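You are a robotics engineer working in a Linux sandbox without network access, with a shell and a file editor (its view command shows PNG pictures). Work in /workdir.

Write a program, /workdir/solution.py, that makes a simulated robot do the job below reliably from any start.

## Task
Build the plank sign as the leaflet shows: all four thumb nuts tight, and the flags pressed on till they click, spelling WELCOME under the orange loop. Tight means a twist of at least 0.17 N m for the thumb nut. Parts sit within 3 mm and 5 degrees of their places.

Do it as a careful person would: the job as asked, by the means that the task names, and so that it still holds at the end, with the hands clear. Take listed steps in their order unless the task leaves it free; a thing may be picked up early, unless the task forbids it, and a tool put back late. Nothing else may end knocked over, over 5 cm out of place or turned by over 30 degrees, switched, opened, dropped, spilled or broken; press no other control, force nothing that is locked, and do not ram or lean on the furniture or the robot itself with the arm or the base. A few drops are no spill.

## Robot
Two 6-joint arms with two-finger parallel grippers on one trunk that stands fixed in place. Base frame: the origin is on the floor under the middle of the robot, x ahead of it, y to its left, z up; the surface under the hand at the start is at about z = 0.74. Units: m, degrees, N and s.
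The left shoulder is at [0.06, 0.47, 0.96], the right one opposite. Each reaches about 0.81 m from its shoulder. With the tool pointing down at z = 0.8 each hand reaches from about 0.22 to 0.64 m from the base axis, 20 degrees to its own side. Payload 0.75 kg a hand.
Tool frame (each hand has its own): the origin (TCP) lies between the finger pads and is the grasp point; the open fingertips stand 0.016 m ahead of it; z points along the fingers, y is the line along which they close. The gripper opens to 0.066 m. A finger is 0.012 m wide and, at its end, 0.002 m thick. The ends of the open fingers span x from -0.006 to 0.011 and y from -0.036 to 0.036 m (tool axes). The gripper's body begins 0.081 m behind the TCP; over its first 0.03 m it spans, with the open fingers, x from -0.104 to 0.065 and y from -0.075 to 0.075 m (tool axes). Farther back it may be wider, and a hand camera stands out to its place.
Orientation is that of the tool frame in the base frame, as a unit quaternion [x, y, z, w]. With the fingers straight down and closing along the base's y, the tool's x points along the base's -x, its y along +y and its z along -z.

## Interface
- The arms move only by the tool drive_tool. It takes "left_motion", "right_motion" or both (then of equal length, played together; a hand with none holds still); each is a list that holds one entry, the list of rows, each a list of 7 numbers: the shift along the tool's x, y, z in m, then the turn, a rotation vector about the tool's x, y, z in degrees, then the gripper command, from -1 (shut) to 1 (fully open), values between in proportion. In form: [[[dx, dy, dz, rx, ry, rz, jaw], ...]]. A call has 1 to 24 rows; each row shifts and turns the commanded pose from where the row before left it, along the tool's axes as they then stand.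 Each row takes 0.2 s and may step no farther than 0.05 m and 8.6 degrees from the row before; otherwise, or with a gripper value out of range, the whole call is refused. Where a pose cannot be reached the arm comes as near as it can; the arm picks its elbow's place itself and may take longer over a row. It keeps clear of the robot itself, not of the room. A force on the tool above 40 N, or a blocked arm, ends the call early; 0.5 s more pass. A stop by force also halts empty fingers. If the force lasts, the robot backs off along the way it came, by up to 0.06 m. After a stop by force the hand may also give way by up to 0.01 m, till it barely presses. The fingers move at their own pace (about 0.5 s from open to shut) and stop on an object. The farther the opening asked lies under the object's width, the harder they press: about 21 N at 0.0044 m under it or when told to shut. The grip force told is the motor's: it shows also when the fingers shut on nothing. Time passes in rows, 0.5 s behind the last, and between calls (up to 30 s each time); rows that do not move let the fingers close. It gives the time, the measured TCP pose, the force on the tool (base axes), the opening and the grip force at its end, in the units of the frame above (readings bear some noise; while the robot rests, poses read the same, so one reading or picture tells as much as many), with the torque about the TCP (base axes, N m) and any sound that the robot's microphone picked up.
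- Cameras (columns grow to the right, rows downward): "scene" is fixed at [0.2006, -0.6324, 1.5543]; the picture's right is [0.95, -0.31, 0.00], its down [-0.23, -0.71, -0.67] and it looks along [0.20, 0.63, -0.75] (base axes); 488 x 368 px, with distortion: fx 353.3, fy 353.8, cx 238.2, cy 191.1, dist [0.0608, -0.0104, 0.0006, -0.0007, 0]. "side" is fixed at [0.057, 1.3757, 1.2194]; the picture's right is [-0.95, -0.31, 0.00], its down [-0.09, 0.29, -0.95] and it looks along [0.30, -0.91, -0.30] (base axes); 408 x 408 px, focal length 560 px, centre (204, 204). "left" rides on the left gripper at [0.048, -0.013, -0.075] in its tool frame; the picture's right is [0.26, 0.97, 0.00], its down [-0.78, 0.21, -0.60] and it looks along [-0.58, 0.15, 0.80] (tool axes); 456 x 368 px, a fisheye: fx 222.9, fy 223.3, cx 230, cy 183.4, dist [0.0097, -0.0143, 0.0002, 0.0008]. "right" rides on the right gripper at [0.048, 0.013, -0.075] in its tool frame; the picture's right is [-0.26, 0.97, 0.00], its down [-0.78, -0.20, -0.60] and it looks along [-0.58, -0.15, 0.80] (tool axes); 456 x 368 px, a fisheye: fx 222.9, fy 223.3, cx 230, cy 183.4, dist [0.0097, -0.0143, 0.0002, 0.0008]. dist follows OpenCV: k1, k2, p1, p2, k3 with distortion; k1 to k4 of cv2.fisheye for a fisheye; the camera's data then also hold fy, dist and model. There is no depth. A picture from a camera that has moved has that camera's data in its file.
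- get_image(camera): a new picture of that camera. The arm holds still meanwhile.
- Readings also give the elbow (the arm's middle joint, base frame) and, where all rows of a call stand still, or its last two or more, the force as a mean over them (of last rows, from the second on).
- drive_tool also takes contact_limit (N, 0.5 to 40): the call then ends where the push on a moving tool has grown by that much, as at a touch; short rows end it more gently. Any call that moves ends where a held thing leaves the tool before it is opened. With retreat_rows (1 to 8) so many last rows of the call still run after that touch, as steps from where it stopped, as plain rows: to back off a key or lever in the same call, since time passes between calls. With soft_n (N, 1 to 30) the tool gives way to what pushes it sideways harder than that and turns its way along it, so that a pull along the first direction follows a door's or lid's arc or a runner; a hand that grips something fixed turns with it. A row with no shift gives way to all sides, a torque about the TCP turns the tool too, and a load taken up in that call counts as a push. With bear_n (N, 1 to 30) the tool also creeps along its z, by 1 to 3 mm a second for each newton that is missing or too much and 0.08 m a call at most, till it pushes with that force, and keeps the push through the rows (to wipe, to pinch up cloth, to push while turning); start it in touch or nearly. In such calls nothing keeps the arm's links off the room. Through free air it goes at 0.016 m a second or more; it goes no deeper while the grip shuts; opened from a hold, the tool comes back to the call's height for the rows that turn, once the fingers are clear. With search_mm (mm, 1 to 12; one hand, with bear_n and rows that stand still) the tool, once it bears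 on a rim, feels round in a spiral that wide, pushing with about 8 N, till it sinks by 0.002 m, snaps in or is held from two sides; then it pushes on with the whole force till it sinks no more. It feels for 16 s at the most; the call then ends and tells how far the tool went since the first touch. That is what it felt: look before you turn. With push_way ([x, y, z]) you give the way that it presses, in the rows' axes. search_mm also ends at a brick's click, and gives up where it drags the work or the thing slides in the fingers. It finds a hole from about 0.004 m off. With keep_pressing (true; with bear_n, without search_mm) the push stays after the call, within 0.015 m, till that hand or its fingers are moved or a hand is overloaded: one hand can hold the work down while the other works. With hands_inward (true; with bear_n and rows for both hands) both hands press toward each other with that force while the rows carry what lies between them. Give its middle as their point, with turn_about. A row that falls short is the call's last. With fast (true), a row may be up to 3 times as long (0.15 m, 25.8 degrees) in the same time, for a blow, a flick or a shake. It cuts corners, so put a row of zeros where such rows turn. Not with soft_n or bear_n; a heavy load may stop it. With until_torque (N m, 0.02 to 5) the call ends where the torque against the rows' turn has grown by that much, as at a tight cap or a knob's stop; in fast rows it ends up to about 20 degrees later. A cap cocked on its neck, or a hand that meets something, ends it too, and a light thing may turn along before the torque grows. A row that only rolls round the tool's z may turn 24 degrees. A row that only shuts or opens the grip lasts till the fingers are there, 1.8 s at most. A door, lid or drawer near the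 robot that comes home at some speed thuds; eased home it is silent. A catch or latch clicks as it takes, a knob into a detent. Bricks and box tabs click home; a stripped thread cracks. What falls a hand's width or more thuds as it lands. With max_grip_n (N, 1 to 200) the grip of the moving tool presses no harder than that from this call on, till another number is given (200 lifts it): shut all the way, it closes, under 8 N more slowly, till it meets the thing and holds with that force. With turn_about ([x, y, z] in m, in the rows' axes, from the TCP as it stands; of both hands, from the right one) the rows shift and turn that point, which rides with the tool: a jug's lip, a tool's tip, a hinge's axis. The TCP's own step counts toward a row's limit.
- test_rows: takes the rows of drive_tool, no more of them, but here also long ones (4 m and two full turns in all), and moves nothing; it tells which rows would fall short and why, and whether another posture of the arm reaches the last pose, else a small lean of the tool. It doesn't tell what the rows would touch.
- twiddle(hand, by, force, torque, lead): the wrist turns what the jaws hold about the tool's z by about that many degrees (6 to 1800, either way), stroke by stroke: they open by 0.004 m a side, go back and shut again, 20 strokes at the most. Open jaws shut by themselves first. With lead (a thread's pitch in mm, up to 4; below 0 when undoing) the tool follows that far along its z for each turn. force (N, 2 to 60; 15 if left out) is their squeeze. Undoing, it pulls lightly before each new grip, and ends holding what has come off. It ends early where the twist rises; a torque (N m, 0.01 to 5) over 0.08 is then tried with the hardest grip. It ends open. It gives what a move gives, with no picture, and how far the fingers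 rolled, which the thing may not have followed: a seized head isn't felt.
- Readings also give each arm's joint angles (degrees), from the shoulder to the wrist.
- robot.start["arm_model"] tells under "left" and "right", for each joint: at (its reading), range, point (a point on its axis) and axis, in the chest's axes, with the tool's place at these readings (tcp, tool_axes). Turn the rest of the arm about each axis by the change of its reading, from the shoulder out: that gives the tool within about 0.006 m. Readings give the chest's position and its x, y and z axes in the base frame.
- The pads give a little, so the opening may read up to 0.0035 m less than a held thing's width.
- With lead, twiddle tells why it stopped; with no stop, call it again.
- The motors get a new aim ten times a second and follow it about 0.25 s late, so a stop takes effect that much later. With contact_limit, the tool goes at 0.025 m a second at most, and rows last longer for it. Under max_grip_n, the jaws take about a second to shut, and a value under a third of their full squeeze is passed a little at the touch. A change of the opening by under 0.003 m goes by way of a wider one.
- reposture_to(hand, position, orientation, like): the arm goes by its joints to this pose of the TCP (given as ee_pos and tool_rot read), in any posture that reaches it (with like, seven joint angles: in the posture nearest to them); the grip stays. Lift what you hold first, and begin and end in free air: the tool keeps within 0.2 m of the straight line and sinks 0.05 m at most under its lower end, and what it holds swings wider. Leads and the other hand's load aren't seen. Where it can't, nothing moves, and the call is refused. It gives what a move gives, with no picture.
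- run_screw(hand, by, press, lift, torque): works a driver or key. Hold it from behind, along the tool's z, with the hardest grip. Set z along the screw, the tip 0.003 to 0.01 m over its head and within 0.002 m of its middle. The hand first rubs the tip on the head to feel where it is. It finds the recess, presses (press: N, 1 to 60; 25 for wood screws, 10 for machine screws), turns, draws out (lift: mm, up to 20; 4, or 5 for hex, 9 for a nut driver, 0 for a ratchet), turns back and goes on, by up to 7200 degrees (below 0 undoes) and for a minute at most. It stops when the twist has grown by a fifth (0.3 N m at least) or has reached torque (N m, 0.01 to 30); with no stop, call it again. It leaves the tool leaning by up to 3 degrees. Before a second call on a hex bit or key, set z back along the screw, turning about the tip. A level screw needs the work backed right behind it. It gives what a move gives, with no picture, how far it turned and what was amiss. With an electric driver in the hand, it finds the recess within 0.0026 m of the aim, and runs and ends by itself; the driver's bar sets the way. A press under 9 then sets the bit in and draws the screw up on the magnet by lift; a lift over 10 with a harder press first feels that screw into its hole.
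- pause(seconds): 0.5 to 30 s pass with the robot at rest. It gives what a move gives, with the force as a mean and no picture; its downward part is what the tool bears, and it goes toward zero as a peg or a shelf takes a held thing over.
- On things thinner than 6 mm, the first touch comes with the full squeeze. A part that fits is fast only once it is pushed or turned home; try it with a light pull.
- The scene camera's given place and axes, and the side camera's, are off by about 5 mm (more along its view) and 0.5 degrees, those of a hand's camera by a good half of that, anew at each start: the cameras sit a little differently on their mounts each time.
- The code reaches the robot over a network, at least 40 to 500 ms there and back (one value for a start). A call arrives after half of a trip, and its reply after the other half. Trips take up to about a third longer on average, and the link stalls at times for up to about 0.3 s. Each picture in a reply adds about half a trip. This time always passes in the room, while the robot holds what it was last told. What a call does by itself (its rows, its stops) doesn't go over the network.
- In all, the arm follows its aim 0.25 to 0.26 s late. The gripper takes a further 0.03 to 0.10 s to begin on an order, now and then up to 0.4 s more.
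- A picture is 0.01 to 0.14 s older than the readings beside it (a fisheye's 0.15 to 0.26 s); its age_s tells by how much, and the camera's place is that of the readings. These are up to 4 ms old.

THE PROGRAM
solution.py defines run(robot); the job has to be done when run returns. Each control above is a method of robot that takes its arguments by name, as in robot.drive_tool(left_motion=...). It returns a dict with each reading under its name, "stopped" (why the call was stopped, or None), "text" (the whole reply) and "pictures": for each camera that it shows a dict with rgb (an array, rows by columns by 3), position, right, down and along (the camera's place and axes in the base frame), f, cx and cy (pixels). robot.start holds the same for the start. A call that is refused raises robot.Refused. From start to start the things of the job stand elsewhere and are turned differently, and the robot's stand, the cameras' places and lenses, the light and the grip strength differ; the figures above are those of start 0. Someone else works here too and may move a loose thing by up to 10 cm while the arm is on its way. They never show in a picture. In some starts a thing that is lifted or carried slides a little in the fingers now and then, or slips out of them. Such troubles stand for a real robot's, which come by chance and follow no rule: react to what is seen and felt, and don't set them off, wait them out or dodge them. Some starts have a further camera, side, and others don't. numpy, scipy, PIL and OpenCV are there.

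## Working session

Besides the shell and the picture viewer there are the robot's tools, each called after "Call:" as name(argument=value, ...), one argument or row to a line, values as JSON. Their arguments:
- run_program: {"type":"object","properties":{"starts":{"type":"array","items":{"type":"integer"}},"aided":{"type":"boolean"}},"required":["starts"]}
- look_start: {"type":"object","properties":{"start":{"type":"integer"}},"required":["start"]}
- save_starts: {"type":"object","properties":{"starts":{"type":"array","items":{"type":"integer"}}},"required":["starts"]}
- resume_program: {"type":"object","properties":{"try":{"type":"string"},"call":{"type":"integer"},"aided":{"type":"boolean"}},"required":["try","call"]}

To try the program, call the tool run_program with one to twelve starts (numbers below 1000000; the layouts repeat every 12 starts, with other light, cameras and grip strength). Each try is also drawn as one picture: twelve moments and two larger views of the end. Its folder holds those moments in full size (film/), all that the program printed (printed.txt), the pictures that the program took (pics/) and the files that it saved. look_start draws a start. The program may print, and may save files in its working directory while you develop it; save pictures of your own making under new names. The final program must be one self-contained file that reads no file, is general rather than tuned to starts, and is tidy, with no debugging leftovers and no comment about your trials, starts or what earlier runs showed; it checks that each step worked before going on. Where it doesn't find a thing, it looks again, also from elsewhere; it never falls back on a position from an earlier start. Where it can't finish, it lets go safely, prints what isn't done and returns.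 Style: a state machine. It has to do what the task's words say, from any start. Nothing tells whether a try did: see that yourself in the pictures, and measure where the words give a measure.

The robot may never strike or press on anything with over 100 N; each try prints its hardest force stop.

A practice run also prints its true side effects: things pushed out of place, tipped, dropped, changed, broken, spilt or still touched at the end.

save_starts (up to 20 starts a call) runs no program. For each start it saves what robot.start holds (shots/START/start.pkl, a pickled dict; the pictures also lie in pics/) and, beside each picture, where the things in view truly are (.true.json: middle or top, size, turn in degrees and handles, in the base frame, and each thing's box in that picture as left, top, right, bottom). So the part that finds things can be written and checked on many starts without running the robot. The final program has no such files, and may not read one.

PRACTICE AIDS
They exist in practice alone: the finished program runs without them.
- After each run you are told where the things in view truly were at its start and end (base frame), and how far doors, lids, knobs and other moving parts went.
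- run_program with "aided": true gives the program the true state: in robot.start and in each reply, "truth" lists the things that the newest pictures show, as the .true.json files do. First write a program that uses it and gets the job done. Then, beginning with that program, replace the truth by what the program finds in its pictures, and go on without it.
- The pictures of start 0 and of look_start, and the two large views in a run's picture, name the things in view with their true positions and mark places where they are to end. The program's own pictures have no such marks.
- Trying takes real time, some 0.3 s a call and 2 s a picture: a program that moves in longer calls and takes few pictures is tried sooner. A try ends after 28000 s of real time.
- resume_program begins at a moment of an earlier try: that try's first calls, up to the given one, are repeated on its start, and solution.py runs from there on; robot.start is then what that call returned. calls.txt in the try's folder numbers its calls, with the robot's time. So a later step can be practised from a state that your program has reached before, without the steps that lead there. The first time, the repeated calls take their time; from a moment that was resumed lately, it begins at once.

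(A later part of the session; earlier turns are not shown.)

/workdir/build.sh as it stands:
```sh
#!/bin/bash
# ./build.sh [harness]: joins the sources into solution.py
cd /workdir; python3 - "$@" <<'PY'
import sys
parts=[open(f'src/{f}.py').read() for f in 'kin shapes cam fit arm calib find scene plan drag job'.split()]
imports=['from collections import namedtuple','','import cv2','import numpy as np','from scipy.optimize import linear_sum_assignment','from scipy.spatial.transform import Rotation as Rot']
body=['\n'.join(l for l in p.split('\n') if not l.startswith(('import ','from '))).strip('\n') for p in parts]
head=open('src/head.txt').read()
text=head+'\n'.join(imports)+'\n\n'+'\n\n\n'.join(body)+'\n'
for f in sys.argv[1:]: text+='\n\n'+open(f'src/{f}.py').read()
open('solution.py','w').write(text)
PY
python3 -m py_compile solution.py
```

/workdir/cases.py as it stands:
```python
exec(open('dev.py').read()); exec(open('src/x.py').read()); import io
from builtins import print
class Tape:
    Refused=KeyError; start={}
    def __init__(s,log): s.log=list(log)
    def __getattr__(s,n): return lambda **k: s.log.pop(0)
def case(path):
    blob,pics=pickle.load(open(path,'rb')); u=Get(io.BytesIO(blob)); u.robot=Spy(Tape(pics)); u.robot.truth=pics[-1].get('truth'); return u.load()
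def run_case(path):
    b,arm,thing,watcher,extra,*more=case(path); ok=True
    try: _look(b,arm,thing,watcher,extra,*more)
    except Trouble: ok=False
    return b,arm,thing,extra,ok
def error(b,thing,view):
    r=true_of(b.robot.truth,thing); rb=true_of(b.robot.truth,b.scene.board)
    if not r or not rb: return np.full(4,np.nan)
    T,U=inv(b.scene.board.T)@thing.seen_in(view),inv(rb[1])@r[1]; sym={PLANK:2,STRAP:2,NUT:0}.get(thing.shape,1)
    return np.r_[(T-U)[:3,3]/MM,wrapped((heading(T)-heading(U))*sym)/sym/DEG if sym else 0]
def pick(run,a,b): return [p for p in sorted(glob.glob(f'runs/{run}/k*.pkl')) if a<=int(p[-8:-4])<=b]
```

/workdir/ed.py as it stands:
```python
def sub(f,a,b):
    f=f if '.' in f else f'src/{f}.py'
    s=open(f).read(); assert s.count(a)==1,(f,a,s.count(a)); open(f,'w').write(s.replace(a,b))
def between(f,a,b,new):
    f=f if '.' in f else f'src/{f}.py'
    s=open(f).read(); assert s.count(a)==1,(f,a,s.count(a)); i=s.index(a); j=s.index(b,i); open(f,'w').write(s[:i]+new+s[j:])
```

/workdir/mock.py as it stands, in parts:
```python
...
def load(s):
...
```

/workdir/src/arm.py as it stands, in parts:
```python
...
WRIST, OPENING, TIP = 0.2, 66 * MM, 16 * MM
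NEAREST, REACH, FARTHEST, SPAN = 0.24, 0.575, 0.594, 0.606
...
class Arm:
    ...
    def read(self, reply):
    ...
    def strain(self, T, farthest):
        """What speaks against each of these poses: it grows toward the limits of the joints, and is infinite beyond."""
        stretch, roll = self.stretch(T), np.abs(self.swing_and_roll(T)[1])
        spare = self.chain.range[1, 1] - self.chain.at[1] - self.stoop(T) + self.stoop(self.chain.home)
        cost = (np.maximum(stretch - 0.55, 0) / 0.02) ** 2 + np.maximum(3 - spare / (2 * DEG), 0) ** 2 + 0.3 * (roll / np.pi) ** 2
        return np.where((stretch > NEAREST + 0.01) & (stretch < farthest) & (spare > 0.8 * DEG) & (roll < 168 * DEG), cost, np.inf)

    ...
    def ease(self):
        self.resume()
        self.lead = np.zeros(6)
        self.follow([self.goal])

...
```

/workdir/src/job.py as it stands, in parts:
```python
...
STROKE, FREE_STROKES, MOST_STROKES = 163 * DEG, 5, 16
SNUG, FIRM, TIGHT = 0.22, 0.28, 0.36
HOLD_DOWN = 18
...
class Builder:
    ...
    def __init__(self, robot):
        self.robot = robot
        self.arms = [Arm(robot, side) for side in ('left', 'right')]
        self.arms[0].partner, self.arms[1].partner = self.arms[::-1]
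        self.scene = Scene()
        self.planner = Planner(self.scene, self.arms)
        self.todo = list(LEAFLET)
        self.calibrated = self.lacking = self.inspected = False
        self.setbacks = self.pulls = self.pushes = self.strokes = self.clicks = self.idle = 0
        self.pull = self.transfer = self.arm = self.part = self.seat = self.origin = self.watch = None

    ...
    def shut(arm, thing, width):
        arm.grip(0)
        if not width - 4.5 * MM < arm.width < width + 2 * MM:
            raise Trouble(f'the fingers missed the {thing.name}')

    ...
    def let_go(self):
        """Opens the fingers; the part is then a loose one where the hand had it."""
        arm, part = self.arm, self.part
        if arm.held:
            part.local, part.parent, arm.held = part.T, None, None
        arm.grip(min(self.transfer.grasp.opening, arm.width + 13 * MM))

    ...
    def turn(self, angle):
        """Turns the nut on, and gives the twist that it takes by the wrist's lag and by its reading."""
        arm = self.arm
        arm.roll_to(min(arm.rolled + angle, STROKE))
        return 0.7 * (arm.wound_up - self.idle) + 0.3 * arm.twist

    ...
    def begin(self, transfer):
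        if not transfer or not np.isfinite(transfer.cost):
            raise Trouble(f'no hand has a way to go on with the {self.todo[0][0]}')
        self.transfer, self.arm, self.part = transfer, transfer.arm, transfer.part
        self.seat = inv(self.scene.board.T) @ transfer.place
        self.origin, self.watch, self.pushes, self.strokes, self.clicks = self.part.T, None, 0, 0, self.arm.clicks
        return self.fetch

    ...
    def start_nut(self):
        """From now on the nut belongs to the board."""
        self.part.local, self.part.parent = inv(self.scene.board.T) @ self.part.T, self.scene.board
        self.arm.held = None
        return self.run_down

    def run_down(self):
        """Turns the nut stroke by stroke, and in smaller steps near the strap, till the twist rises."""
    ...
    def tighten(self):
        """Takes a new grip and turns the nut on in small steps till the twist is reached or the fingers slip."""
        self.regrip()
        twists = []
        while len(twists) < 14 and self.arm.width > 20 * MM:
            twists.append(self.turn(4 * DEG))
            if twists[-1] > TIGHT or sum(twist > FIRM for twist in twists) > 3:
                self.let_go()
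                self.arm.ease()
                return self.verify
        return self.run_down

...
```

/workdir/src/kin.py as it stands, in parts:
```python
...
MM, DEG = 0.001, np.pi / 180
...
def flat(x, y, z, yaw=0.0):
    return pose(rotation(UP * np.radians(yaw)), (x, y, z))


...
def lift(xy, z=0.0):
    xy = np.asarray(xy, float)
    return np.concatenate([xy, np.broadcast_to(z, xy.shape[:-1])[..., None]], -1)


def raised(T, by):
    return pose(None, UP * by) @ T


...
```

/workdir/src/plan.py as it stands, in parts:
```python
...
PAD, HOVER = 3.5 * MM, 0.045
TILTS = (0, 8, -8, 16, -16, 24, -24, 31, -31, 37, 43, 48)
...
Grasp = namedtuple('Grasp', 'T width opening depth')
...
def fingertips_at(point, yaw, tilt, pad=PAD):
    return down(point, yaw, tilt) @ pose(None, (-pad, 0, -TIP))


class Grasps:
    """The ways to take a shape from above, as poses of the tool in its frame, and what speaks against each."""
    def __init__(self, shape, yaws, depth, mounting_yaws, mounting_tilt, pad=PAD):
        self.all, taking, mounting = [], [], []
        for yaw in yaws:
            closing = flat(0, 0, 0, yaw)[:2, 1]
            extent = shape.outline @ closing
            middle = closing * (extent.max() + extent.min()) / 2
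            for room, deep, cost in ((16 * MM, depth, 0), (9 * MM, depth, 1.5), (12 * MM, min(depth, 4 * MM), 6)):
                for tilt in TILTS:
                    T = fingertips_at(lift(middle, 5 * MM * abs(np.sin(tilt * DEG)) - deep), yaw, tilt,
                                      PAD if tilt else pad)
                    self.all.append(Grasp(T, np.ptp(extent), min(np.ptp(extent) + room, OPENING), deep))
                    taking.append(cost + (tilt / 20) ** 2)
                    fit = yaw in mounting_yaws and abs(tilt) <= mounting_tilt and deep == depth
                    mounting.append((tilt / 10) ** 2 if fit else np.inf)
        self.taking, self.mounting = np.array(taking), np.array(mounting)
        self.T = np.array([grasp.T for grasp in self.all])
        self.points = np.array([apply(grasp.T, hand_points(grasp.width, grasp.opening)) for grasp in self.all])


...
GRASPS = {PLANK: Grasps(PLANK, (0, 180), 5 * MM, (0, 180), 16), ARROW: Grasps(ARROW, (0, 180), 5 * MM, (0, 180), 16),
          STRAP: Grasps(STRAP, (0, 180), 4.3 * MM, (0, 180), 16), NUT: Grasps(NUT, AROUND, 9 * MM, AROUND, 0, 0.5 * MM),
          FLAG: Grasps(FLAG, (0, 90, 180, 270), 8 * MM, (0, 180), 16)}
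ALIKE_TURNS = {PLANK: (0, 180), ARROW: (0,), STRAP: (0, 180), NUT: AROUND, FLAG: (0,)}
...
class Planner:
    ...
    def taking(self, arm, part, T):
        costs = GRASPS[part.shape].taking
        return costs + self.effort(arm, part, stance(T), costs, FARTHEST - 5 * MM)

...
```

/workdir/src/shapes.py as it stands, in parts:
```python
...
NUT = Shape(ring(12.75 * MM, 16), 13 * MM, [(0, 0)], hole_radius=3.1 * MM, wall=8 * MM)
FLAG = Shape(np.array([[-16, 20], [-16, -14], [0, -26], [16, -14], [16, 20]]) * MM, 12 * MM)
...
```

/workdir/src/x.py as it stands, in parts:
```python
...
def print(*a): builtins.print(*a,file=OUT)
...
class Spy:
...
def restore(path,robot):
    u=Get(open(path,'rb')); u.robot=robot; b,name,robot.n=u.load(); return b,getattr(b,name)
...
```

```bash
cd /workdir; cat > w33.py <<'E'
exec(open('cases.py').read())
import json
P=[]
for s in range(12):
    seen={}
    for f in glob.glob(f'shots/{s}/pics/*.true.json')+glob.glob(f'shots/{s}/*.true.json'):
        d=json.load(open(f)); d=d if isinstance(d,list) else d.get('things',d)
        for t in d: seen[t['name'],tuple(t['centre'])]=t
    for (n,c),t in seen.items():
        if 'nut' in n or 'flag' in n: P.append((s,c[0],c[1],np.hypot(c[0]-.06,abs(c[1])-.47),np.hypot(c[0],c[1]),'nut' in n))
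P=np.array(P); np.set_printoptions(precision=3); print(len(P)); print(P[np.argsort(-P[:,3])[:10]]); print(P[:,1:5].min(0),P[:,1:5].max(0))
b,_=restore('runs/031_start18/c1367_choose.pkl',Spy(Tape([]))); arm=b.arms[1]
for shape in (FLAG,NUT):
  for r in (.62,.64,.66,.68,.69,.70,.71,.72,.73,.74):
    ok=[]
    for yaw in range(0,360,5):
        T=flat(.06+r*np.cos(.6),-.47+r*np.sin(.6),.752,yaw)@GRASPS[shape].T
        ok.append(np.maximum(arm.strain(T,FARTHEST-5*MM),arm.strain(raised(T,HOVER),FARTHEST-5*MM)).min())
    print(r,np.isfinite(ok).mean().round(2),end='; ')
  print()
E
python3 w33.py
```

```text
120
[[ 7.     0.603 -0.038  0.694  0.604  1.   ]
 [ 6.     0.638 -0.089  0.692  0.644  0.   ]
 [ 1.     0.645 -0.102  0.691  0.653  1.   ]
 [ 7.     0.634 -0.086  0.691  0.64   1.   ]
 [ 9.     0.609 -0.054  0.689  0.611  1.   ]
 [10.     0.63  -0.087  0.687  0.636  0.   ]
 [ 0.     0.626  0.09   0.682  0.632  0.   ]
 [ 9.     0.613  0.092  0.67   0.62   0.   ]
 [ 8.     0.699 -0.272  0.669  0.75   0.   ]
 [10.     0.624 -0.155  0.646  0.643  0.   ]]
[ 0.257 -0.51   0.221  0.264] [0.699 0.124 0.694 0.75 ]
0.62 1.0; 0.64 1.0; 0.66 1.0; 0.68 0.99; 0.69 0.93; 0.7 0.82; 0.71 0.68; 0.72 0.51; 0.73 0.38; 0.74 0.0; 
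0.62 1.0; 0.64 1.0; 0.66 1.0; 0.68 1.0; 0.69 1.0; 0.7 1.0; 0.71 1.0; 0.72 1.0; 0.73 0.78; 0.74 0.0; 
```

```bash
cd /workdir; cat > e1.py <<'E'
from ed import *
sub('job',"SNUG, FIRM, TIGHT = 0.22, 0.28, 0.36","SNUG, FIRM, TIGHT = 0.22, 0.26, 0.40")
between('job',"        twists = []\n        while len(twists) < 14","        return self.run_down\n\n    def verify","""        for _ in range(14):
            twist = self.turn(4 * DEG)
            self.firm_steps += twist > FIRM
            if twist > TIGHT or self.firm_steps > 7:
                self.let_go()
                self.arm.ease()
                return self.verify
            if self.arm.width < 20 * MM:
                break
""")
sub('job',"self.strokes = self.clicks = self.idle = 0","self.strokes = self.firm_steps = self.clicks = self.idle = 0")
sub('job',"self.origin, self.watch, self.pushes, self.strokes, self.clicks = self.part.T, None, 0, 0, self.arm.clicks",
"self.origin, self.watch, self.clicks = self.part.T, None, self.arm.clicks\n        self.pushes = self.strokes = self.firm_steps = 0")
between('plan',"            closing = flat(0, 0, 0, yaw)[:2, 1]","                    fit = yaw in","""            square = 45 * round(yaw / 45)
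            closing = flat(0, 0, 0, square)[:2, 1]
            extent, span = shape.outline @ closing, np.ptp(shape.outline @ flat(0, 0, 0, yaw)[:2, 1])
            middle = closing * (extent.max() + extent.min()) / 2
            for room, deep, cost in ((16 * MM, depth, 0), (9 * MM, depth, 1.5), (12 * MM, min(depth, 4 * MM), 6)):
                for tilt in TILTS:
                    T = fingertips_at(lift(middle, 5 * MM * abs(np.sin(tilt * DEG)) - deep), yaw, tilt,
                                      PAD if tilt else pad)
                    self.all.append(Grasp(T, np.ptp(extent), min(span + room, OPENING), deep))
                    taking.append(cost + (tilt / 20) ** 2 + 15 * (yaw != square))
""")
sub('plan',"Grasps(FLAG, (0, 90, 180, 270), 8 * MM","Grasps(FLAG, (0, 90, 180, 270, 68, 112, 248, 292), 8 * MM")
sub('job',"if not width - 4.5 * MM < arm.width < width + 2 * MM:","if not width - 4.5 * MM < arm.width < width + 8 * MM:")
E
python3 e1.py; ./build.sh x; python3 w33.py | tail -2; python3 mock.py 6 10 2>&1 | cut -c1-400; echo '{"setbacks":7,"wall":4300}' > v/conf.json
```

```text
0.62 1.0; 0.64 1.0; 0.66 1.0; 0.68 1.0; 0.69 1.0; 0.7 1.0; 0.71 0.93; 0.72 0.79; 0.73 0.6; 0.74 0.0; 
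0.62 1.0; 0.64 1.0; 0.66 1.0; 0.68 1.0; 0.69 1.0; 0.7 1.0; 0.71 1.0; 0.72 1.0; 0.73 0.78; 0.74 0.0; 
6 43s 28 nu>r0:4 nu>r0:4 nu>r24:6 pulll0(room 19 ->417,118,-70) pullr12(room 17 ->359,92,-92) pu=l0:0 bl>l0:5 bl=l0:0 gr=l0:0 st=l0:1 st=l16:5 nu>r0:5 nu=l0:0 nu>r0:5 nu=l0:0 nu=r0:0 nu>r8:5 nu=r0:0 W>r0:5 W=l0:0 E>r0:5 E=l0:0 L>r0:5 L=l0:0 C>r0:5 C=l0:1 O>r37:9 O=l0:0 M=r8:1 E=r0:1
10 30s 25 M>r0:4 O>r8:5 nu>l0:4 pullr0(room 26 ->378,12,-112) pulll0(room 24 ->335,32,-91) pu=l0:0 bl=l0:0 gr=l0:0 st=l0:1 st>l0:6 st=r0:1 nu=l0:0 nu>r0:4 nu=l0:0 nu=r0:0 nu=r0:0 W>r24:7 W=l0:0 E>r0:5 E=l0:0 L>r37:9 L=l0:0 C=r8:2 O=r0:0 M=r0:1 E>r24:7 E=r0:0
```

Call:
run_program(
  starts=[32,33,34,35,36,37,38,39,40,41,42,43],
  aided=true,
)

```text
start 32: the program ran to its end; ended at 2959 s after 1655 calls; force stops 0; side effects: none; picture: runs/033_start32/film.png
truly, at the start (base frame, m): sign backing board middle [0.484, 0.006, 0.758], turned -170.0 degrees; purple plank middle [0.429, 0.3, 0.76], turned -1.0 degrees; black plank middle [0.439, 0.368, 0.764], turned -1.0 degrees; green plank middle [0.427, 0.232, 0.76], turned -1.0 degrees; end strap middle [0.356, 0.432, 0.758], turned -91.0 degrees; end strap middle [0.516, 0.428, 0.758], turned -91.0 degrees; thumb nut middle [0.508, -0.256, 0.75], turned 45.0 degrees; thumb nut middle [0.544, -0.393, 0.75], turned 179.0 degrees; thumb nut middle [0.324, -0.232, 0.75], turned 150.0 degrees; thumb nut middle [0.477, -0.159, 0.746], turned 128.0 degrees; orange letter flag middle [0.356, -0.51, 0.746], turned -76.0 degrees; cream letter flag middle [0.441, -0.444, 0.746], turned 134.0 degrees; purple letter flag middle [0.699, -0.272, 0.746], turned -173.0 degrees; green letter flag middle [0.286, -0.469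, 0.746], turned -146.0 degrees; yellow letter flag middle [0.279, -0.13, 0.746], turned -159.0 degrees; pink letter flag middle [0.383, -0.262, 0.75], turned 142.0 degrees
truly, at the end (base frame, m): sign backing board middle [0.31, 0.002, 0.758], turned -97.0 degrees; purple plank middle [0.331, 0.0, 0.758], turned 83.0 degrees; black plank middle [0.288, -0.004, 0.762], turned -97.0 degrees; green plank middle [0.249, 0.011, 0.758], turned 83.0 degrees; end strap middle [0.273, -0.137, 0.764], turned 83.0 degrees; end strap middle [0.308, 0.147, 0.764], turned -97.0 degrees; thumb nut middle [0.349, 0.142, 0.773], turned 47.0 degrees; thumb nut middle [0.314, -0.142, 0.773], turned 143.0 degrees; thumb nut middle [0.231, -0.132, 0.773], turned 28.0 degrees; thumb nut middle [0.266, 0.152, 0.773], turned -133.0 degrees; orange letter flag middle [0.3, 0.112, 0.768], turned -97.0 degrees; cream letter flag middle [0.273, -0.102, 0.768], turned -96.0 degrees; purple letter flag middle [0.291, 0.041, 0.768], turned -98.0 degrees; green letter flag middle [0.287, 0.005, 0.768], turned -97.0 degrees; yellow letter flag middle [0.282, -0.031, 0.768], turned -98.0 degrees; pink letter flag middle [0.278, -0.067, 0.768], turned -97.0 degrees
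setbacks 0 todo 0

start 33: the program ran to its end; ended at 3131 s after 1617 calls; force stops 0; side effects: none; picture: runs/033_start33/film.png
truly, at the start (base frame, m): sign backing board middle [0.481, 0.09, 0.758], turned -85.0 degrees; purple plank middle [0.439, 0.405, 0.76], turned -8.0 degrees; black plank middle [0.457, 0.471, 0.764], turned -8.0 degrees; green plank middle [0.429, 0.338, 0.76], turned -8.0 degrees; end strap middle [0.383, 0.545, 0.758], turned -98.0 degrees; end strap middle [0.541, 0.522, 0.758], turned -98.0 degrees; thumb nut middle [0.335, -0.019, 0.746], turned 32.0 degrees; thumb nut middle [0.279, -0.39, 0.746], turned -70.0 degrees; thumb nut middle [0.609, -0.054, 0.746], turned 170.0 degrees; thumb nut middle [0.405, -0.294, 0.75], turned 127.0 degrees; orange letter flag middle [0.572, -0.268, 0.75], turned -3.0 degrees; cream letter flag middle [0.443, -0.205, 0.75], turned 131.0 degrees; purple letter flag middle [0.613, 0.093, 0.746], turned 20.0 degrees; green letter flag middle [0.412, -0.368, 0.746], turned 8.0 degrees; yellow letter flag middle [0.538, -0.206, 0.75], turned -14.0 degrees; pink letter flag middle [0.269, -0.162, 0.746], turned 46.0 degrees
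truly, at the end (base frame, m): sign backing board middle [0.356, 0.064, 0.758], turned -98.0 degrees; purple plank middle [0.378, 0.061, 0.758], turned 82.0 degrees; black plank middle [0.334, 0.059, 0.762], turned -98.0 degrees; green plank middle [0.295, 0.073, 0.758], turned 82.0 degrees; end strap middle [0.316, -0.076, 0.764], turned 82.0 degrees; end strap middle [0.355, 0.208, 0.764], turned -98.0 degrees; thumb nut middle [0.314, 0.214, 0.773], turned 137.0 degrees; thumb nut middle [0.275, -0.069, 0.773], turned 160.0 degrees; thumb nut middle [0.358, -0.081, 0.773], turned -28.0 degrees; thumb nut middle [0.397, 0.203, 0.773], turned 68.0 degrees; orange letter flag middle [0.347, 0.175, 0.768], turned -98.0 degrees; cream letter flag middle [0.318, -0.039, 0.768], turned -98.0 degrees; purple letter flag middle [0.337, 0.103, 0.768], turned -98.0 degrees; green letter flag middle [0.333, 0.068, 0.768], turned -98.0 degrees; yellow letter flag middle [0.328, 0.032, 0.768], turned -98.0 degrees; pink letter flag middle [0.323, -0.004, 0.768], turned -98.0 degrees
setbacks 1 todo 0

start 34: the program ran to its end; ended at 3217 s after 1640 calls; force stops 0; side effects: none; picture: runs/033_start34/film.png
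truly, at the start (base frame, m): sign backing board middle [0.481, 0.034, 0.758], turned -87.0 degrees; purple plank middle [0.47, 0.327, 0.76], turned 4.0 degrees; black plank middle [0.473, 0.395, 0.764], turned 4.0 degrees; green plank middle [0.475, 0.259, 0.76], turned 4.0 degrees; end strap middle [0.385, 0.45, 0.758], turned -86.0 degrees; end strap middle [0.544, 0.463, 0.758], turned -86.0 degrees; thumb nut middle [0.285, 0.081, 0.746], turned 135.0 degrees; thumb nut middle [0.275, -0.153, 0.746], turned -79.0 degrees; thumb nut middle [0.393, -0.322, 0.75], turned -35.0 degrees; thumb nut middle [0.452, -0.32, 0.75], turned -29.0 degrees; orange letter flag middle [0.624, -0.155, 0.746], turned 23.0 degrees; cream letter flag middle [0.645, -0.255, 0.746], turned -25.0 degrees; purple letter flag middle [0.63, -0.086, 0.746], turned 141.0 degrees; green letter flag middle [0.298, -0.475, 0.746], turned 8.0 degrees; yellow letter flag middle [0.346, 0.009, 0.746], turned -12.0 degrees; pink letter flag middle [0.339, -0.167, 0.746], turned -90.0 degrees
truly, at the end (base frame, m): sign backing board middle [0.337, 0.014, 0.758], turned -96.0 degrees; purple plank middle [0.359, 0.011, 0.758], turned 84.0 degrees; black plank middle [0.315, 0.008, 0.762], turned -96.0 degrees; green plank middle [0.276, 0.021, 0.758], turned 84.0 degrees; end strap middle [0.301, -0.126, 0.764], turned 84.0 degrees; end strap middle [0.332, 0.159, 0.764], turned -96.0 degrees; thumb nut middle [0.29, 0.162, 0.773], turned 144.0 degrees; thumb nut middle [0.343, -0.131, 0.773], turned 176.0 degrees; thumb nut middle [0.373, 0.154, 0.773], turned 36.0 degrees; thumb nut middle [0.26, -0.122, 0.773], turned 164.0 degrees; orange letter flag middle [0.325, 0.124, 0.768],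 turned -97.0 degrees; cream letter flag middle [0.302, -0.091, 0.768], turned -96.0 degrees; purple letter flag middle [0.317, 0.053, 0.768], turned -97.0 degrees; green letter flag middle [0.313, 0.017, 0.768], turned -96.0 degrees; yellow letter flag middle [0.31, -0.019, 0.768], turned -96.0 degrees; pink letter flag middle [0.306, -0.055, 0.768], turned -96.0 degrees
setbacks 2 todo 0

start 35: the program ran to its end; ended at 2781 s after 1559 calls; force stops 0; side effects: none; picture: runs/033_start35/film.png
truly, at the start (base frame, m): sign backing board middle [0.489, 0.045, 0.758], turned 1.0 degrees; purple plank middle [0.449, 0.268, 0.76], turned 9.0 degrees; black plank middle [0.447, 0.337, 0.764], turned 9.0 degrees; green plank middle [0.459, 0.201, 0.76], turned 9.0 degrees; end strap middle [0.355, 0.385, 0.758], turned -81.0 degrees; end strap middle [0.513, 0.409, 0.758], turned -81.0 degrees; thumb nut middle [0.267, -0.393, 0.746], turned 24.0 degrees; thumb nut middle [0.257, -0.228, 0.746], turned 110.0 degrees; thumb nut middle [0.57, -0.211, 0.75], turned 57.0 degrees; thumb nut middle [0.612, -0.157, 0.746], turned 137.0 degrees; orange letter flag middle [0.545, -0.469, 0.746], turned 45.0 degrees; cream letter flag middle [0.529, -0.317, 0.75], turned 56.0 degrees; purple letter flag middle [0.509, -0.125, 0.746], turned 24.0 degrees; green letter flag middle [0.338, -0.087, 0.746], turned -31.0 degrees; yellow letter flag middle [0.334, -0.451, 0.746], turned 66.0 degrees; pink letter flag middle [0.374, -0.324, 0.75], turned -176.0 degrees
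truly, at the end (base frame, m): sign backing board middle [0.307, -0.025, 0.758], turned 97.0 degrees; purple plank middle [0.287, -0.029, 0.758], turned 97.0 degrees; black plank middle [0.326, -0.014, 0.762], turned 97.0 degrees; green plank middle [0.368, -0.017, 0.758], turned 97.0 degrees; end strap middle [0.308, 0.12, 0.764], turned -82.0 degrees; end strap middle [0.345, -0.164, 0.764], turned 97.0 degrees; thumb nut middle [0.351, 0.124, 0.773], turned 99.0 degrees; thumb nut middle [0.387, -0.159, 0.773], turned -10.0 degrees; thumb nut middle [0.304, -0.17, 0.773], turned 177.0 degrees; thumb nut middle [0.267, 0.114, 0.773], turned -114.0 degrees; orange letter flag middle [0.344, -0.13, 0.768], turned 98.0 degrees; cream letter flag middle [0.316, 0.085, 0.768], turned 99.0 degrees; purple letter flag middle [0.335, -0.058, 0.768], turned 97.0 degrees; green letter flag middle [0.33, -0.022, 0.768], turned 98.0 degrees; yellow letter flag middle [0.326, 0.013, 0.768], turned 97.0 degrees; pink letter flag middle [0.321, 0.049, 0.768], turned 97.0 degrees
setbacks 1 todo 0

start 36: the program ran to its end; ended at 2648 s after 1297 calls; force stops 0; side effects: none; picture: runs/033_start36/film.png
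truly, at the start (base frame, m): sign backing board middle [0.471, 0.174, 0.758], turned -89.0 degrees; purple plank middle [0.447, 0.467, 0.76], turned 0.0 degrees; black plank middle [0.455, 0.535, 0.764], turned 0.0 degrees; green plank middle [0.446, 0.399, 0.76], turned 0.0 degrees; end strap middle [0.372, 0.597, 0.758], turned -90.0 degrees; end strap middle [0.532, 0.597, 0.758], turned -90.0 degrees; thumb nut middle [0.384, -0.134, 0.75], turned -50.0 degrees; thumb nut middle [0.418, -0.025, 0.746], turned -91.0 degrees; thumb nut middle [0.402, -0.219, 0.75], turned -142.0 degrees; thumb nut middle [0.318, -0.167, 0.75], turned -176.0 degrees; orange letter flag middle [0.339, 0.089, 0.746], turned 107.0 degrees; cream letter flag middle [0.626, 0.091, 0.746], turned -93.0 degrees; purple letter flag middle [0.423, -0.368, 0.746], turned -102.0 degrees; green letter flag middle [0.537, -0.315, 0.746], turned 79.0 degrees; yellow letter flag middle [0.288, -0.353, 0.746], turned -90.0 degrees; pink letter flag middle [0.487, -0.101, 0.75], turned 134.0 degrees
truly, at the end (base frame, m): sign backing board middle [0.33, 0.147, 0.758], turned -93.0 degrees; purple plank middle [0.352, 0.145, 0.758], turned 87.0 degrees; black plank middle [0.309, 0.139, 0.762], turned -93.0 degrees; green plank middle [0.269, 0.15, 0.758], turned 87.0 degrees; end strap middle [0.303, 0.006, 0.764], turned -93.0 degrees; end strap middle [0.318, 0.291, 0.764], turned -93.0 degrees; thumb nut middle [0.275, 0.293, 0.773], turned 32.0 degrees; thumb nut middle [0.359, 0.289, 0.773], turned -68.0 degrees; thumb nut middle [0.261, 0.007, 0.773], turned -3.0 degrees; thumb nut middle [0.152, 0.091, 0.052], turned 105.0 degrees; orange letter flag middle [0.342, -0.075, 0.75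], turned -89.0 degrees; cream letter flag middle [0.626, 0.091, 0.746], turned -93.0 degrees; purple letter flag middle [0.423, -0.368, 0.746], turned -102.0 degrees; green letter flag middle [0.537, -0.315, 0.746], turned 79.0 degrees; yellow letter flag middle [0.288, -0.353, 0.746], turned -90.0 degrees; pink letter flag middle [0.487, -0.101, 0.75], turned 134.0 degrees
setbacks 8 todo 8

start 37: the program ran to its end; ended at 2783 s after 1481 calls; force stops 0; side effects: none; picture: runs/033_start37/film.png
truly, at the start (base frame, m): sign backing board middle [0.481, 0.014, 0.758], turned -89.0 degrees; purple plank middle [0.454, 0.287, 0.76], turned 0.0 degrees; black plank middle [0.463, 0.355, 0.764], turned 0.0 degrees; green plank middle [0.454, 0.219, 0.76], turned 0.0 degrees; end strap middle [0.379, 0.417, 0.758], turned -90.0 degrees; end strap middle [0.539, 0.416, 0.758], turned -90.0 degrees; thumb nut middle [0.645, -0.102, 0.746], turned -152.0 degrees; thumb nut middle [0.296, 0.044, 0.746], turned 8.0 degrees; thumb nut middle [0.349, -0.314, 0.75], turned -152.0 degrees; thumb nut middle [0.413, -0.313, 0.75], turned -58.0 degrees; orange letter flag middle [0.555, -0.402, 0.75], turned -13.0 degrees; cream letter flag middle [0.486, -0.41, 0.75], turned -64.0 degrees; purple letter flag middle [0.504, -0.326, 0.75], turned -139.0 degrees; green letter flag middle [0.327, -0.238, 0.75], turned 144.0 degrees; yellow letter flag middle [0.613, -0.159, 0.746], turned -121.0 degrees; pink letter flag middle [0.309, -0.048, 0.746], turned 111.0 degrees
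truly, at the end (base frame, m): sign backing board middle [0.337, 0.002, 0.758], turned -92.0 degrees; purple plank middle [0.359, 0.001, 0.758], turned 88.0 degrees; black plank middle [0.316, -0.006, 0.762], turned -92.0 degrees; green plank middle [0.276, 0.005, 0.758], turned 88.0 degrees; end strap middle [0.312, -0.14, 0.764], turned -93.0 degrees; end strap middle [0.323, 0.145, 0.764], turned -92.0 degrees; thumb nut middle [0.353, -0.142, 0.773], turned 46.0 degrees; thumb nut middle [0.281, 0.147, 0.773], turned 81.0 degrees; thumb nut middle [0.365, 0.144, 0.773], turned -130.0 degrees; thumb nut middle [0.269, -0.138, 0.773], turned 73.0 degrees; orange letter flag middle [0.318, 0.111, 0.768], turned -93.0 degrees; cream letter flag middle [0.317, 0.074, 0.768], turned -92.0 degrees; purple letter flag middle [0.315, 0.039, 0.768], turned -92.0 degrees; green letter flag middle [0.314, 0.003, 0.768], turned -92.0 degrees; yellow letter flag middle [0.312, -0.033, 0.768], turned -92.0 degrees; pink letter flag middle [0.311, -0.069, 0.768], turned -93.0 degrees
setbacks 1 todo 0

start 38: the program ran to its end; ended at 3414 s after 1833 calls; force stops 0; side effects: we low is still touched; we nut is still touched; picture: runs/033_start38/film.png
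truly, at the start (base frame, m): sign backing board middle [0.454, 0.047, 0.758], turned -8.0 degrees; purple plank middle [0.464, 0.273, 0.76], turned -1.0 degrees; black plank middle [0.461, 0.528, 0.748], turned 168.0 degrees; green plank middle [0.463, 0.205, 0.76], turned -1.0 degrees; end strap middle [0.392, 0.405, 0.758], turned -91.0 degrees; end strap middle [0.552, 0.401, 0.758], turned -91.0 degrees; thumb nut middle [0.609, -0.158, 0.746], turned -37.0 degrees; thumb nut middle [0.406, -0.362, 0.75], turned 155.0 degrees; thumb nut middle [0.258, -0.055, 0.746], turned 18.0 degrees; thumb nut middle [0.317, -0.239, 0.75], turned 63.0 degrees; orange letter flag middle [0.331, -0.358, 0.75], turned -138.0 degrees; cream letter flag middle [0.464, -0.226, 0.75], turned -48.0 degrees; purple letter flag middle [0.519, -0.31, 0.75], turned -128.0 degrees; green letter flag middle [0.549, -0.388, 0.75], turned 50.0 degrees; yellow letter flag middle [0.28, -0.134, 0.746], turned -169.0 degrees; pink letter flag middle [0.396, -0.463, 0.746], turned -93.0 degrees
truly, at the end (base frame, m): sign backing board middle [0.346, -0.029, 0.758], turned -94.0 degrees; purple plank middle [0.367, -0.031, 0.758], turned -95.0 degrees; black plank middle [0.325, -0.035, 0.762], turned -95.0 degrees; green plank middle [0.284, -0.023, 0.758], turned 86.0 degrees; end strap middle [0.315, -0.169, 0.764], turned 85.0 degrees; end strap middle [0.337, 0.116, 0.764], turned -95.0 degrees; thumb nut middle [0.354, -0.172, 0.798], turned 152.0 degrees; thumb nut middle [0.378, 0.112, 0.773], turned -147.0 degrees; thumb nut middle [0.294, 0.119, 0.773], turned 136.0 degrees; thumb nut middle [0.273, -0.166, 0.773], turned -115.0 degrees; orange letter flag middle [0.347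, -0.351, 0.75], turned -134.0 degrees; cream letter flag middle [0.549, -0.253, 0.75], turned -41.0 degrees; purple letter flag middle [0.533, -0.292, 0.75], turned -123.0 degrees; green letter flag middle [0.568, -0.365, 0.75], turned 55.0 degrees; yellow letter flag middle [0.377, -0.254, 0.75], turned 129.0 degrees; pink letter flag middle [0.396, -0.463, 0.746], turned -93.0 degrees
setbacks 8 todo 8

start 39: the program ran to its end; ended at 3248 s after 1527 calls; force stops 0; side effects: none; picture: runs/033_start39/film.png
truly, at the start (base frame, m): sign backing board middle [0.495, 0.099, 0.758], turned -93.0 degrees; purple plank middle [0.438, 0.389, 0.76], turned -3.0 degrees; black plank middle [0.455, 0.589, 0.748], turned 0.0 degrees; green plank middle [0.435, 0.321, 0.76], turned -3.0 degrees; end strap middle [0.368, 0.522, 0.758], turned -93.0 degrees; end strap middle [0.528, 0.515, 0.758], turned -93.0 degrees; thumb nut middle [0.539, -0.344, 0.746], turned 10.0 degrees; thumb nut middle [0.37, -0.033, 0.746], turned -125.0 degrees; thumb nut middle [0.493, -0.25, 0.75], turned -90.0 degrees; thumb nut middle [0.355, 0.124, 0.746], turned -136.0 degrees; orange letter flag middle [0.264, -0.167, 0.746], turned 161.0 degrees; cream letter flag middle [0.312, -0.428, 0.746], turned -24.0 degrees; purple letter flag middle [0.635, -0.262, 0.746], turned 85.0 degrees; green letter flag middle [0.416, -0.402, 0.746], turned -129.0 degrees; yellow letter flag middle [0.377, -0.299, 0.75], turned 30.0 degrees; pink letter flag middle [0.339, 0.039, 0.746], turned 122.0 degrees
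truly, at the end (base frame, m): sign backing board middle [0.363, 0.092, 0.758], turned -89.0 degrees; purple plank middle [0.384, 0.093, 0.758], turned 91.0 degrees; black plank middle [0.342, 0.083, 0.762], turned -89.0 degrees; green plank middle [0.301, 0.092, 0.758], turned 91.0 degrees; end strap middle [0.344, -0.051, 0.764], turned 91.0 degrees; end strap middle [0.34, 0.235, 0.764], turned -89.0 degrees; thumb nut middle [0.386, -0.05, 0.773], turned -150.0 degrees; thumb nut middle [0.299, 0.234, 0.773], turned -57.0 degrees; thumb nut middle [0.302, -0.052, 0.773], turned 128.0 degrees; thumb nut middle [0.383, 0.236, 0.773], turned -43.0 degrees; orange letter flag middle [0.338, 0.2, 0.768], turned -91.0 degrees; cream letter flag middle [0.341, -0.017, 0.768], turned -89.0 degrees; purple letter flag middle [0.339, 0.127, 0.768], turned -89.0 degrees; green letter flag middle [0.339, 0.091, 0.768], turned -89.0 degrees; yellow letter flag middle [0.34, 0.055, 0.768], turned -89.0 degrees; pink letter flag middle [0.34, 0.019, 0.768], turned -89.0 degrees
setbacks 1 todo 0

start 40: the program ran to its end; ended at 3457 s after 1770 calls; force stops 0; side effects: none; picture: runs/033_start40/film.png
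truly, at the start (base frame, m): sign backing board middle [0.545, 0.061, 0.758], turned -101.0 degrees; purple plank middle [0.497, 0.353, 0.76], turned 2.0 degrees; black plank middle [0.498, 0.566, 0.751], turned -166.0 degrees; green plank middle [0.499, 0.285, 0.76], turned 2.0 degrees; end strap middle [0.418, 0.481, 0.758], turned -88.0 degrees; end strap middle [0.578, 0.486, 0.758], turned -88.0 degrees; thumb nut middle [0.353, -0.419, 0.746], turned 176.0 degrees; thumb nut middle [0.635, -0.209, 0.75], turned -5.0 degrees; thumb nut middle [0.326, -0.361, 0.746], turned 51.0 degrees; thumb nut middle [0.368, -0.003, 0.746], turned 154.0 degrees; orange letter flag middle [0.58, -0.259, 0.75], turned -98.0 degrees; cream letter flag middle [0.467, -0.233, 0.75], turned -151.0 degrees; purple letter flag middle [0.618, -0.329, 0.75], turned 151.0 degrees; green letter flag middle [0.324, -0.093, 0.746], turned 130.0 degrees; yellow letter flag middle [0.379, -0.251, 0.75], turned 126.0 degrees; pink letter flag middle [0.49, -0.338, 0.75], turned -52.0 degrees
truly, at the end (base frame, m): sign backing board middle [0.376, 0.036, 0.758], turned -96.0 degrees; purple plank middle [0.398, 0.034, 0.758], turned 83.0 degrees; black plank middle [0.355, 0.03, 0.762], turned -96.0 degrees; green plank middle [0.315, 0.043, 0.758], turned 84.0 degrees; end strap middle [0.34, -0.103, 0.764], turned 84.0 degrees; end strap middle [0.373, 0.18, 0.764], turned -96.0 degrees; thumb nut middle [0.33, 0.185, 0.773], turned -37.0 degrees; thumb nut middle [0.382, -0.108, 0.773], turned -78.0 degrees; thumb nut middle [0.299, -0.099, 0.773], turned -112.0 degrees; thumb nut middle [0.414, 0.176, 0.773], turned -156.0 degrees; orange letter flag middle [0.365, 0.146,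 0.768], turned -97.0 degrees; cream letter flag middle [0.361, 0.111, 0.768], turned -97.0 degrees; purple letter flag middle [0.357, 0.075, 0.768], turned -97.0 degrees; green letter flag middle [0.353, 0.039, 0.768], turned -97.0 degrees; yellow letter flag middle [0.349, 0.003, 0.768], turned -96.0 degrees; pink letter flag middle [0.345, -0.032, 0.768], turned -96.0 degrees
setbacks 0 todo 0

start 41: the program ran to its end; ended at 3228 s after 1509 calls; force stops 0; side effects: none; picture: runs/033_start41/film.png
truly, at the start (base frame, m): sign backing board middle [0.481, 0.051, 0.758], turned 43.0 degrees; purple plank middle [0.473, 0.361, 0.76], turned 5.0 degrees; black plank middle [0.475, 0.43, 0.764], turned 5.0 degrees; green plank middle [0.479, 0.293, 0.76], turned 5.0 degrees; end strap middle [0.386, 0.483, 0.758], turned -85.0 degrees; end strap middle [0.545, 0.499, 0.758], turned -85.0 degrees; thumb nut middle [0.375, -0.347, 0.75], turned -66.0 degrees; thumb nut middle [0.556, -0.319, 0.75], turned -139.0 degrees; thumb nut middle [0.317, -0.22, 0.75], turned -58.0 degrees; thumb nut middle [0.397, -0.184, 0.75], turned 9.0 degrees; orange letter flag middle [0.446, -0.464, 0.746], turned -48.0 degrees; cream letter flag middle [0.45, -0.341, 0.75], turned -168.0 degrees; purple letter flag middle [0.468, -0.185, 0.75], turned 10.0 degrees; green letter flag middle [0.264, -0.157, 0.746], turned -154.0 degrees; yellow letter flag middle [0.483, -0.277, 0.75], turned -93.0 degrees; pink letter flag middle [0.304, -0.395, 0.746], turned -104.0 degrees
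truly, at the end (base frame, m): sign backing board middle [0.332, 0.05, 0.758], turned 93.0 degrees; purple plank middle [0.311, 0.048, 0.758], turned 93.0 degrees; black plank middle [0.352, 0.06, 0.762], turned 93.0 degrees; green plank middle [0.394, 0.054, 0.758], turned 93.0 degrees; end strap middle [0.344, 0.194, 0.764], turned -87.0 degrees; end strap middle [0.36, -0.091, 0.764], turned 93.0 degrees; thumb nut middle [0.303, 0.192, 0.773], turned -11.0 degrees; thumb nut middle [0.318, -0.094, 0.773], turned 92.0 degrees; thumb nut middle [0.386, 0.196, 0.773], turned 51.0 degrees; thumb nut middle [0.401, -0.09, 0.773], turned -83.0 degrees; orange letter flag middle [0.361, -0.056, 0.768], turned 93.0 degrees; cream letter flag middle [0.359, -0.02, 0.768], turned 93.0 degrees; purple letter flag middle [0.357, 0.016, 0.768], turned 93.0 degrees; green letter flag middle [0.355, 0.051, 0.768], turned 93.0 degrees; yellow letter flag middle [0.354, 0.087, 0.768], turned 93.0 degrees; pink letter flag middle [0.352, 0.123, 0.768], turned 93.0 degrees
setbacks 2 todo 0

start 42: the program ran to its end; ended at 3739 s after 1679 calls; force stops 0; side effects: none; picture: runs/033_start42/film.png
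truly, at the start (base frame, m): sign backing board middle [0.498, 0.109, 0.758], turned -91.0 degrees; purple plank middle [0.449, 0.406, 0.76], turned -5.0 degrees; black plank middle [0.463, 0.473, 0.764], turned -5.0 degrees; green plank middle [0.443, 0.338, 0.76], turned -5.0 degrees; end strap middle [0.384, 0.542, 0.758], turned -95.0 degrees; end strap middle [0.544, 0.529, 0.758], turned -95.0 degrees; thumb nut middle [0.386, -0.062, 0.746], turned 180.0 degrees; thumb nut middle [0.267, -0.364, 0.746], turned -16.0 degrees; thumb nut middle [0.348, 0.097, 0.746], turned 151.0 degrees; thumb nut middle [0.308, -0.053, 0.746], turned -70.0 degrees; orange letter flag middle [0.456, -0.26, 0.75], turned -63.0 degrees; cream letter flag middle [0.353, -0.153, 0.75], turned -86.0 degrees; purple letter flag middle [0.5, -0.189, 0.75], turned 145.0 degrees; green letter flag middle [0.387, -0.247, 0.75], turned 26.0 degrees; yellow letter flag middle [0.638, -0.089, 0.746], turned -44.0 degrees; pink letter flag middle [0.425, -0.398, 0.746], turned -29.0 degrees
truly, at the end (base frame, m): sign backing board middle [0.357, 0.099, 0.758], turned -94.0 degrees; purple plank middle [0.378, 0.097, 0.758], turned 86.0 degrees; black plank middle [0.336, 0.092, 0.762], turned -94.0 degrees; green plank middle [0.295, 0.104, 0.758], turned 86.0 degrees; end strap middle [0.326, -0.043, 0.764], turned 86.0 degrees; end strap middle [0.347, 0.243, 0.764], turned -94.0 degrees; thumb nut middle [0.388, 0.24, 0.773], turned -84.0 degrees; thumb nut middle [0.369, -0.045, 0.773], turned -106.0 degrees; thumb nut middle [0.304, 0.246, 0.773], turned -148.0 degrees; thumb nut middle [0.285, -0.039, 0.773], turned 114.0 degrees; orange letter flag middle [0.341, 0.209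, 0.768], turned -95.0 degrees; cream letter flag middle [0.338, 0.173, 0.768], turned -95.0 degrees; purple letter flag middle [0.336, 0.137, 0.768], turned -94.0 degrees; green letter flag middle [0.333, 0.101, 0.768], turned -94.0 degrees; yellow letter flag middle [0.331, 0.065, 0.768], turned -94.0 degrees; pink letter flag middle [0.328, 0.029, 0.768], turned -94.0 degrees
setbacks 2 todo 0

start 43: the program ran to its end; ended at 3582 s after 1540 calls; force stops 0; side effects: none; picture: runs/033_start43/film.png
truly, at the start (base frame, m): sign backing board middle [0.495, 0.194, 0.758], turned -179.0 degrees; purple plank middle [0.43, 0.409, 0.76], turned 2.0 degrees; black plank middle [0.436, 0.478, 0.764], turned 2.0 degrees; green plank middle [0.432, 0.341, 0.76], turned 2.0 degrees; end strap middle [0.351, 0.537, 0.758], turned -88.0 degrees; end strap middle [0.511, 0.542, 0.758], turned -88.0 degrees; thumb nut middle [0.634, -0.086, 0.746], turned 24.0 degrees; thumb nut middle [0.382, -0.057, 0.746], turned -37.0 degrees; thumb nut middle [0.603, -0.038, 0.746], turned 153.0 degrees; thumb nut middle [0.412, -0.348, 0.746], turned 179.0 degrees; orange letter flag middle [0.483, 0.063, 0.746], turned 158.0 degrees; cream letter flag middle [0.285, -0.009, 0.746], turned 164.0 degrees; purple letter flag middle [0.457, -0.035, 0.746], turned -74.0 degrees; green letter flag middle [0.364, 0.064, 0.746], turned 172.0 degrees; yellow letter flag middle [0.27, -0.351, 0.746], turned -24.0 degrees; pink letter flag middle [0.378, -0.418, 0.746], turned -129.0 degrees
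truly, at the end (base frame, m): sign backing board middle [0.369, 0.097, 0.758], turned -97.0 degrees; purple plank middle [0.391, 0.094, 0.758], turned 82.0 degrees; black plank middle [0.348, 0.091, 0.762], turned -97.0 degrees; green plank middle [0.308, 0.106, 0.758], turned 83.0 degrees; end strap middle [0.33, -0.042, 0.764], turned 82.0 degrees; end strap middle [0.368, 0.241, 0.764], turned -97.0 degrees; thumb nut middle [0.289, -0.037, 0.773], turned 114.0 degrees; thumb nut middle [0.409, 0.236, 0.773], turned 48.0 degrees; thumb nut middle [0.372, -0.048, 0.773], turned 35.0 degrees; thumb nut middle [0.326, 0.247, 0.773], turned -73.0 degrees; orange letter flag middle [0.361, 0.207, 0.768], turned -99.0 degrees; cream letter flag middle [0.356, 0.172, 0.768], turned -97.0 degrees; purple letter flag middle [0.351, 0.136, 0.768], turned -98.0 degrees; green letter flag middle [0.346, 0.1, 0.768], turned -98.0 degrees; yellow letter flag middle [0.342, 0.065, 0.768], turned -98.0 degrees; pink letter flag middle [0.337, 0.029, 0.768], turned -97.0 degrees
setbacks 0 todo 0
```

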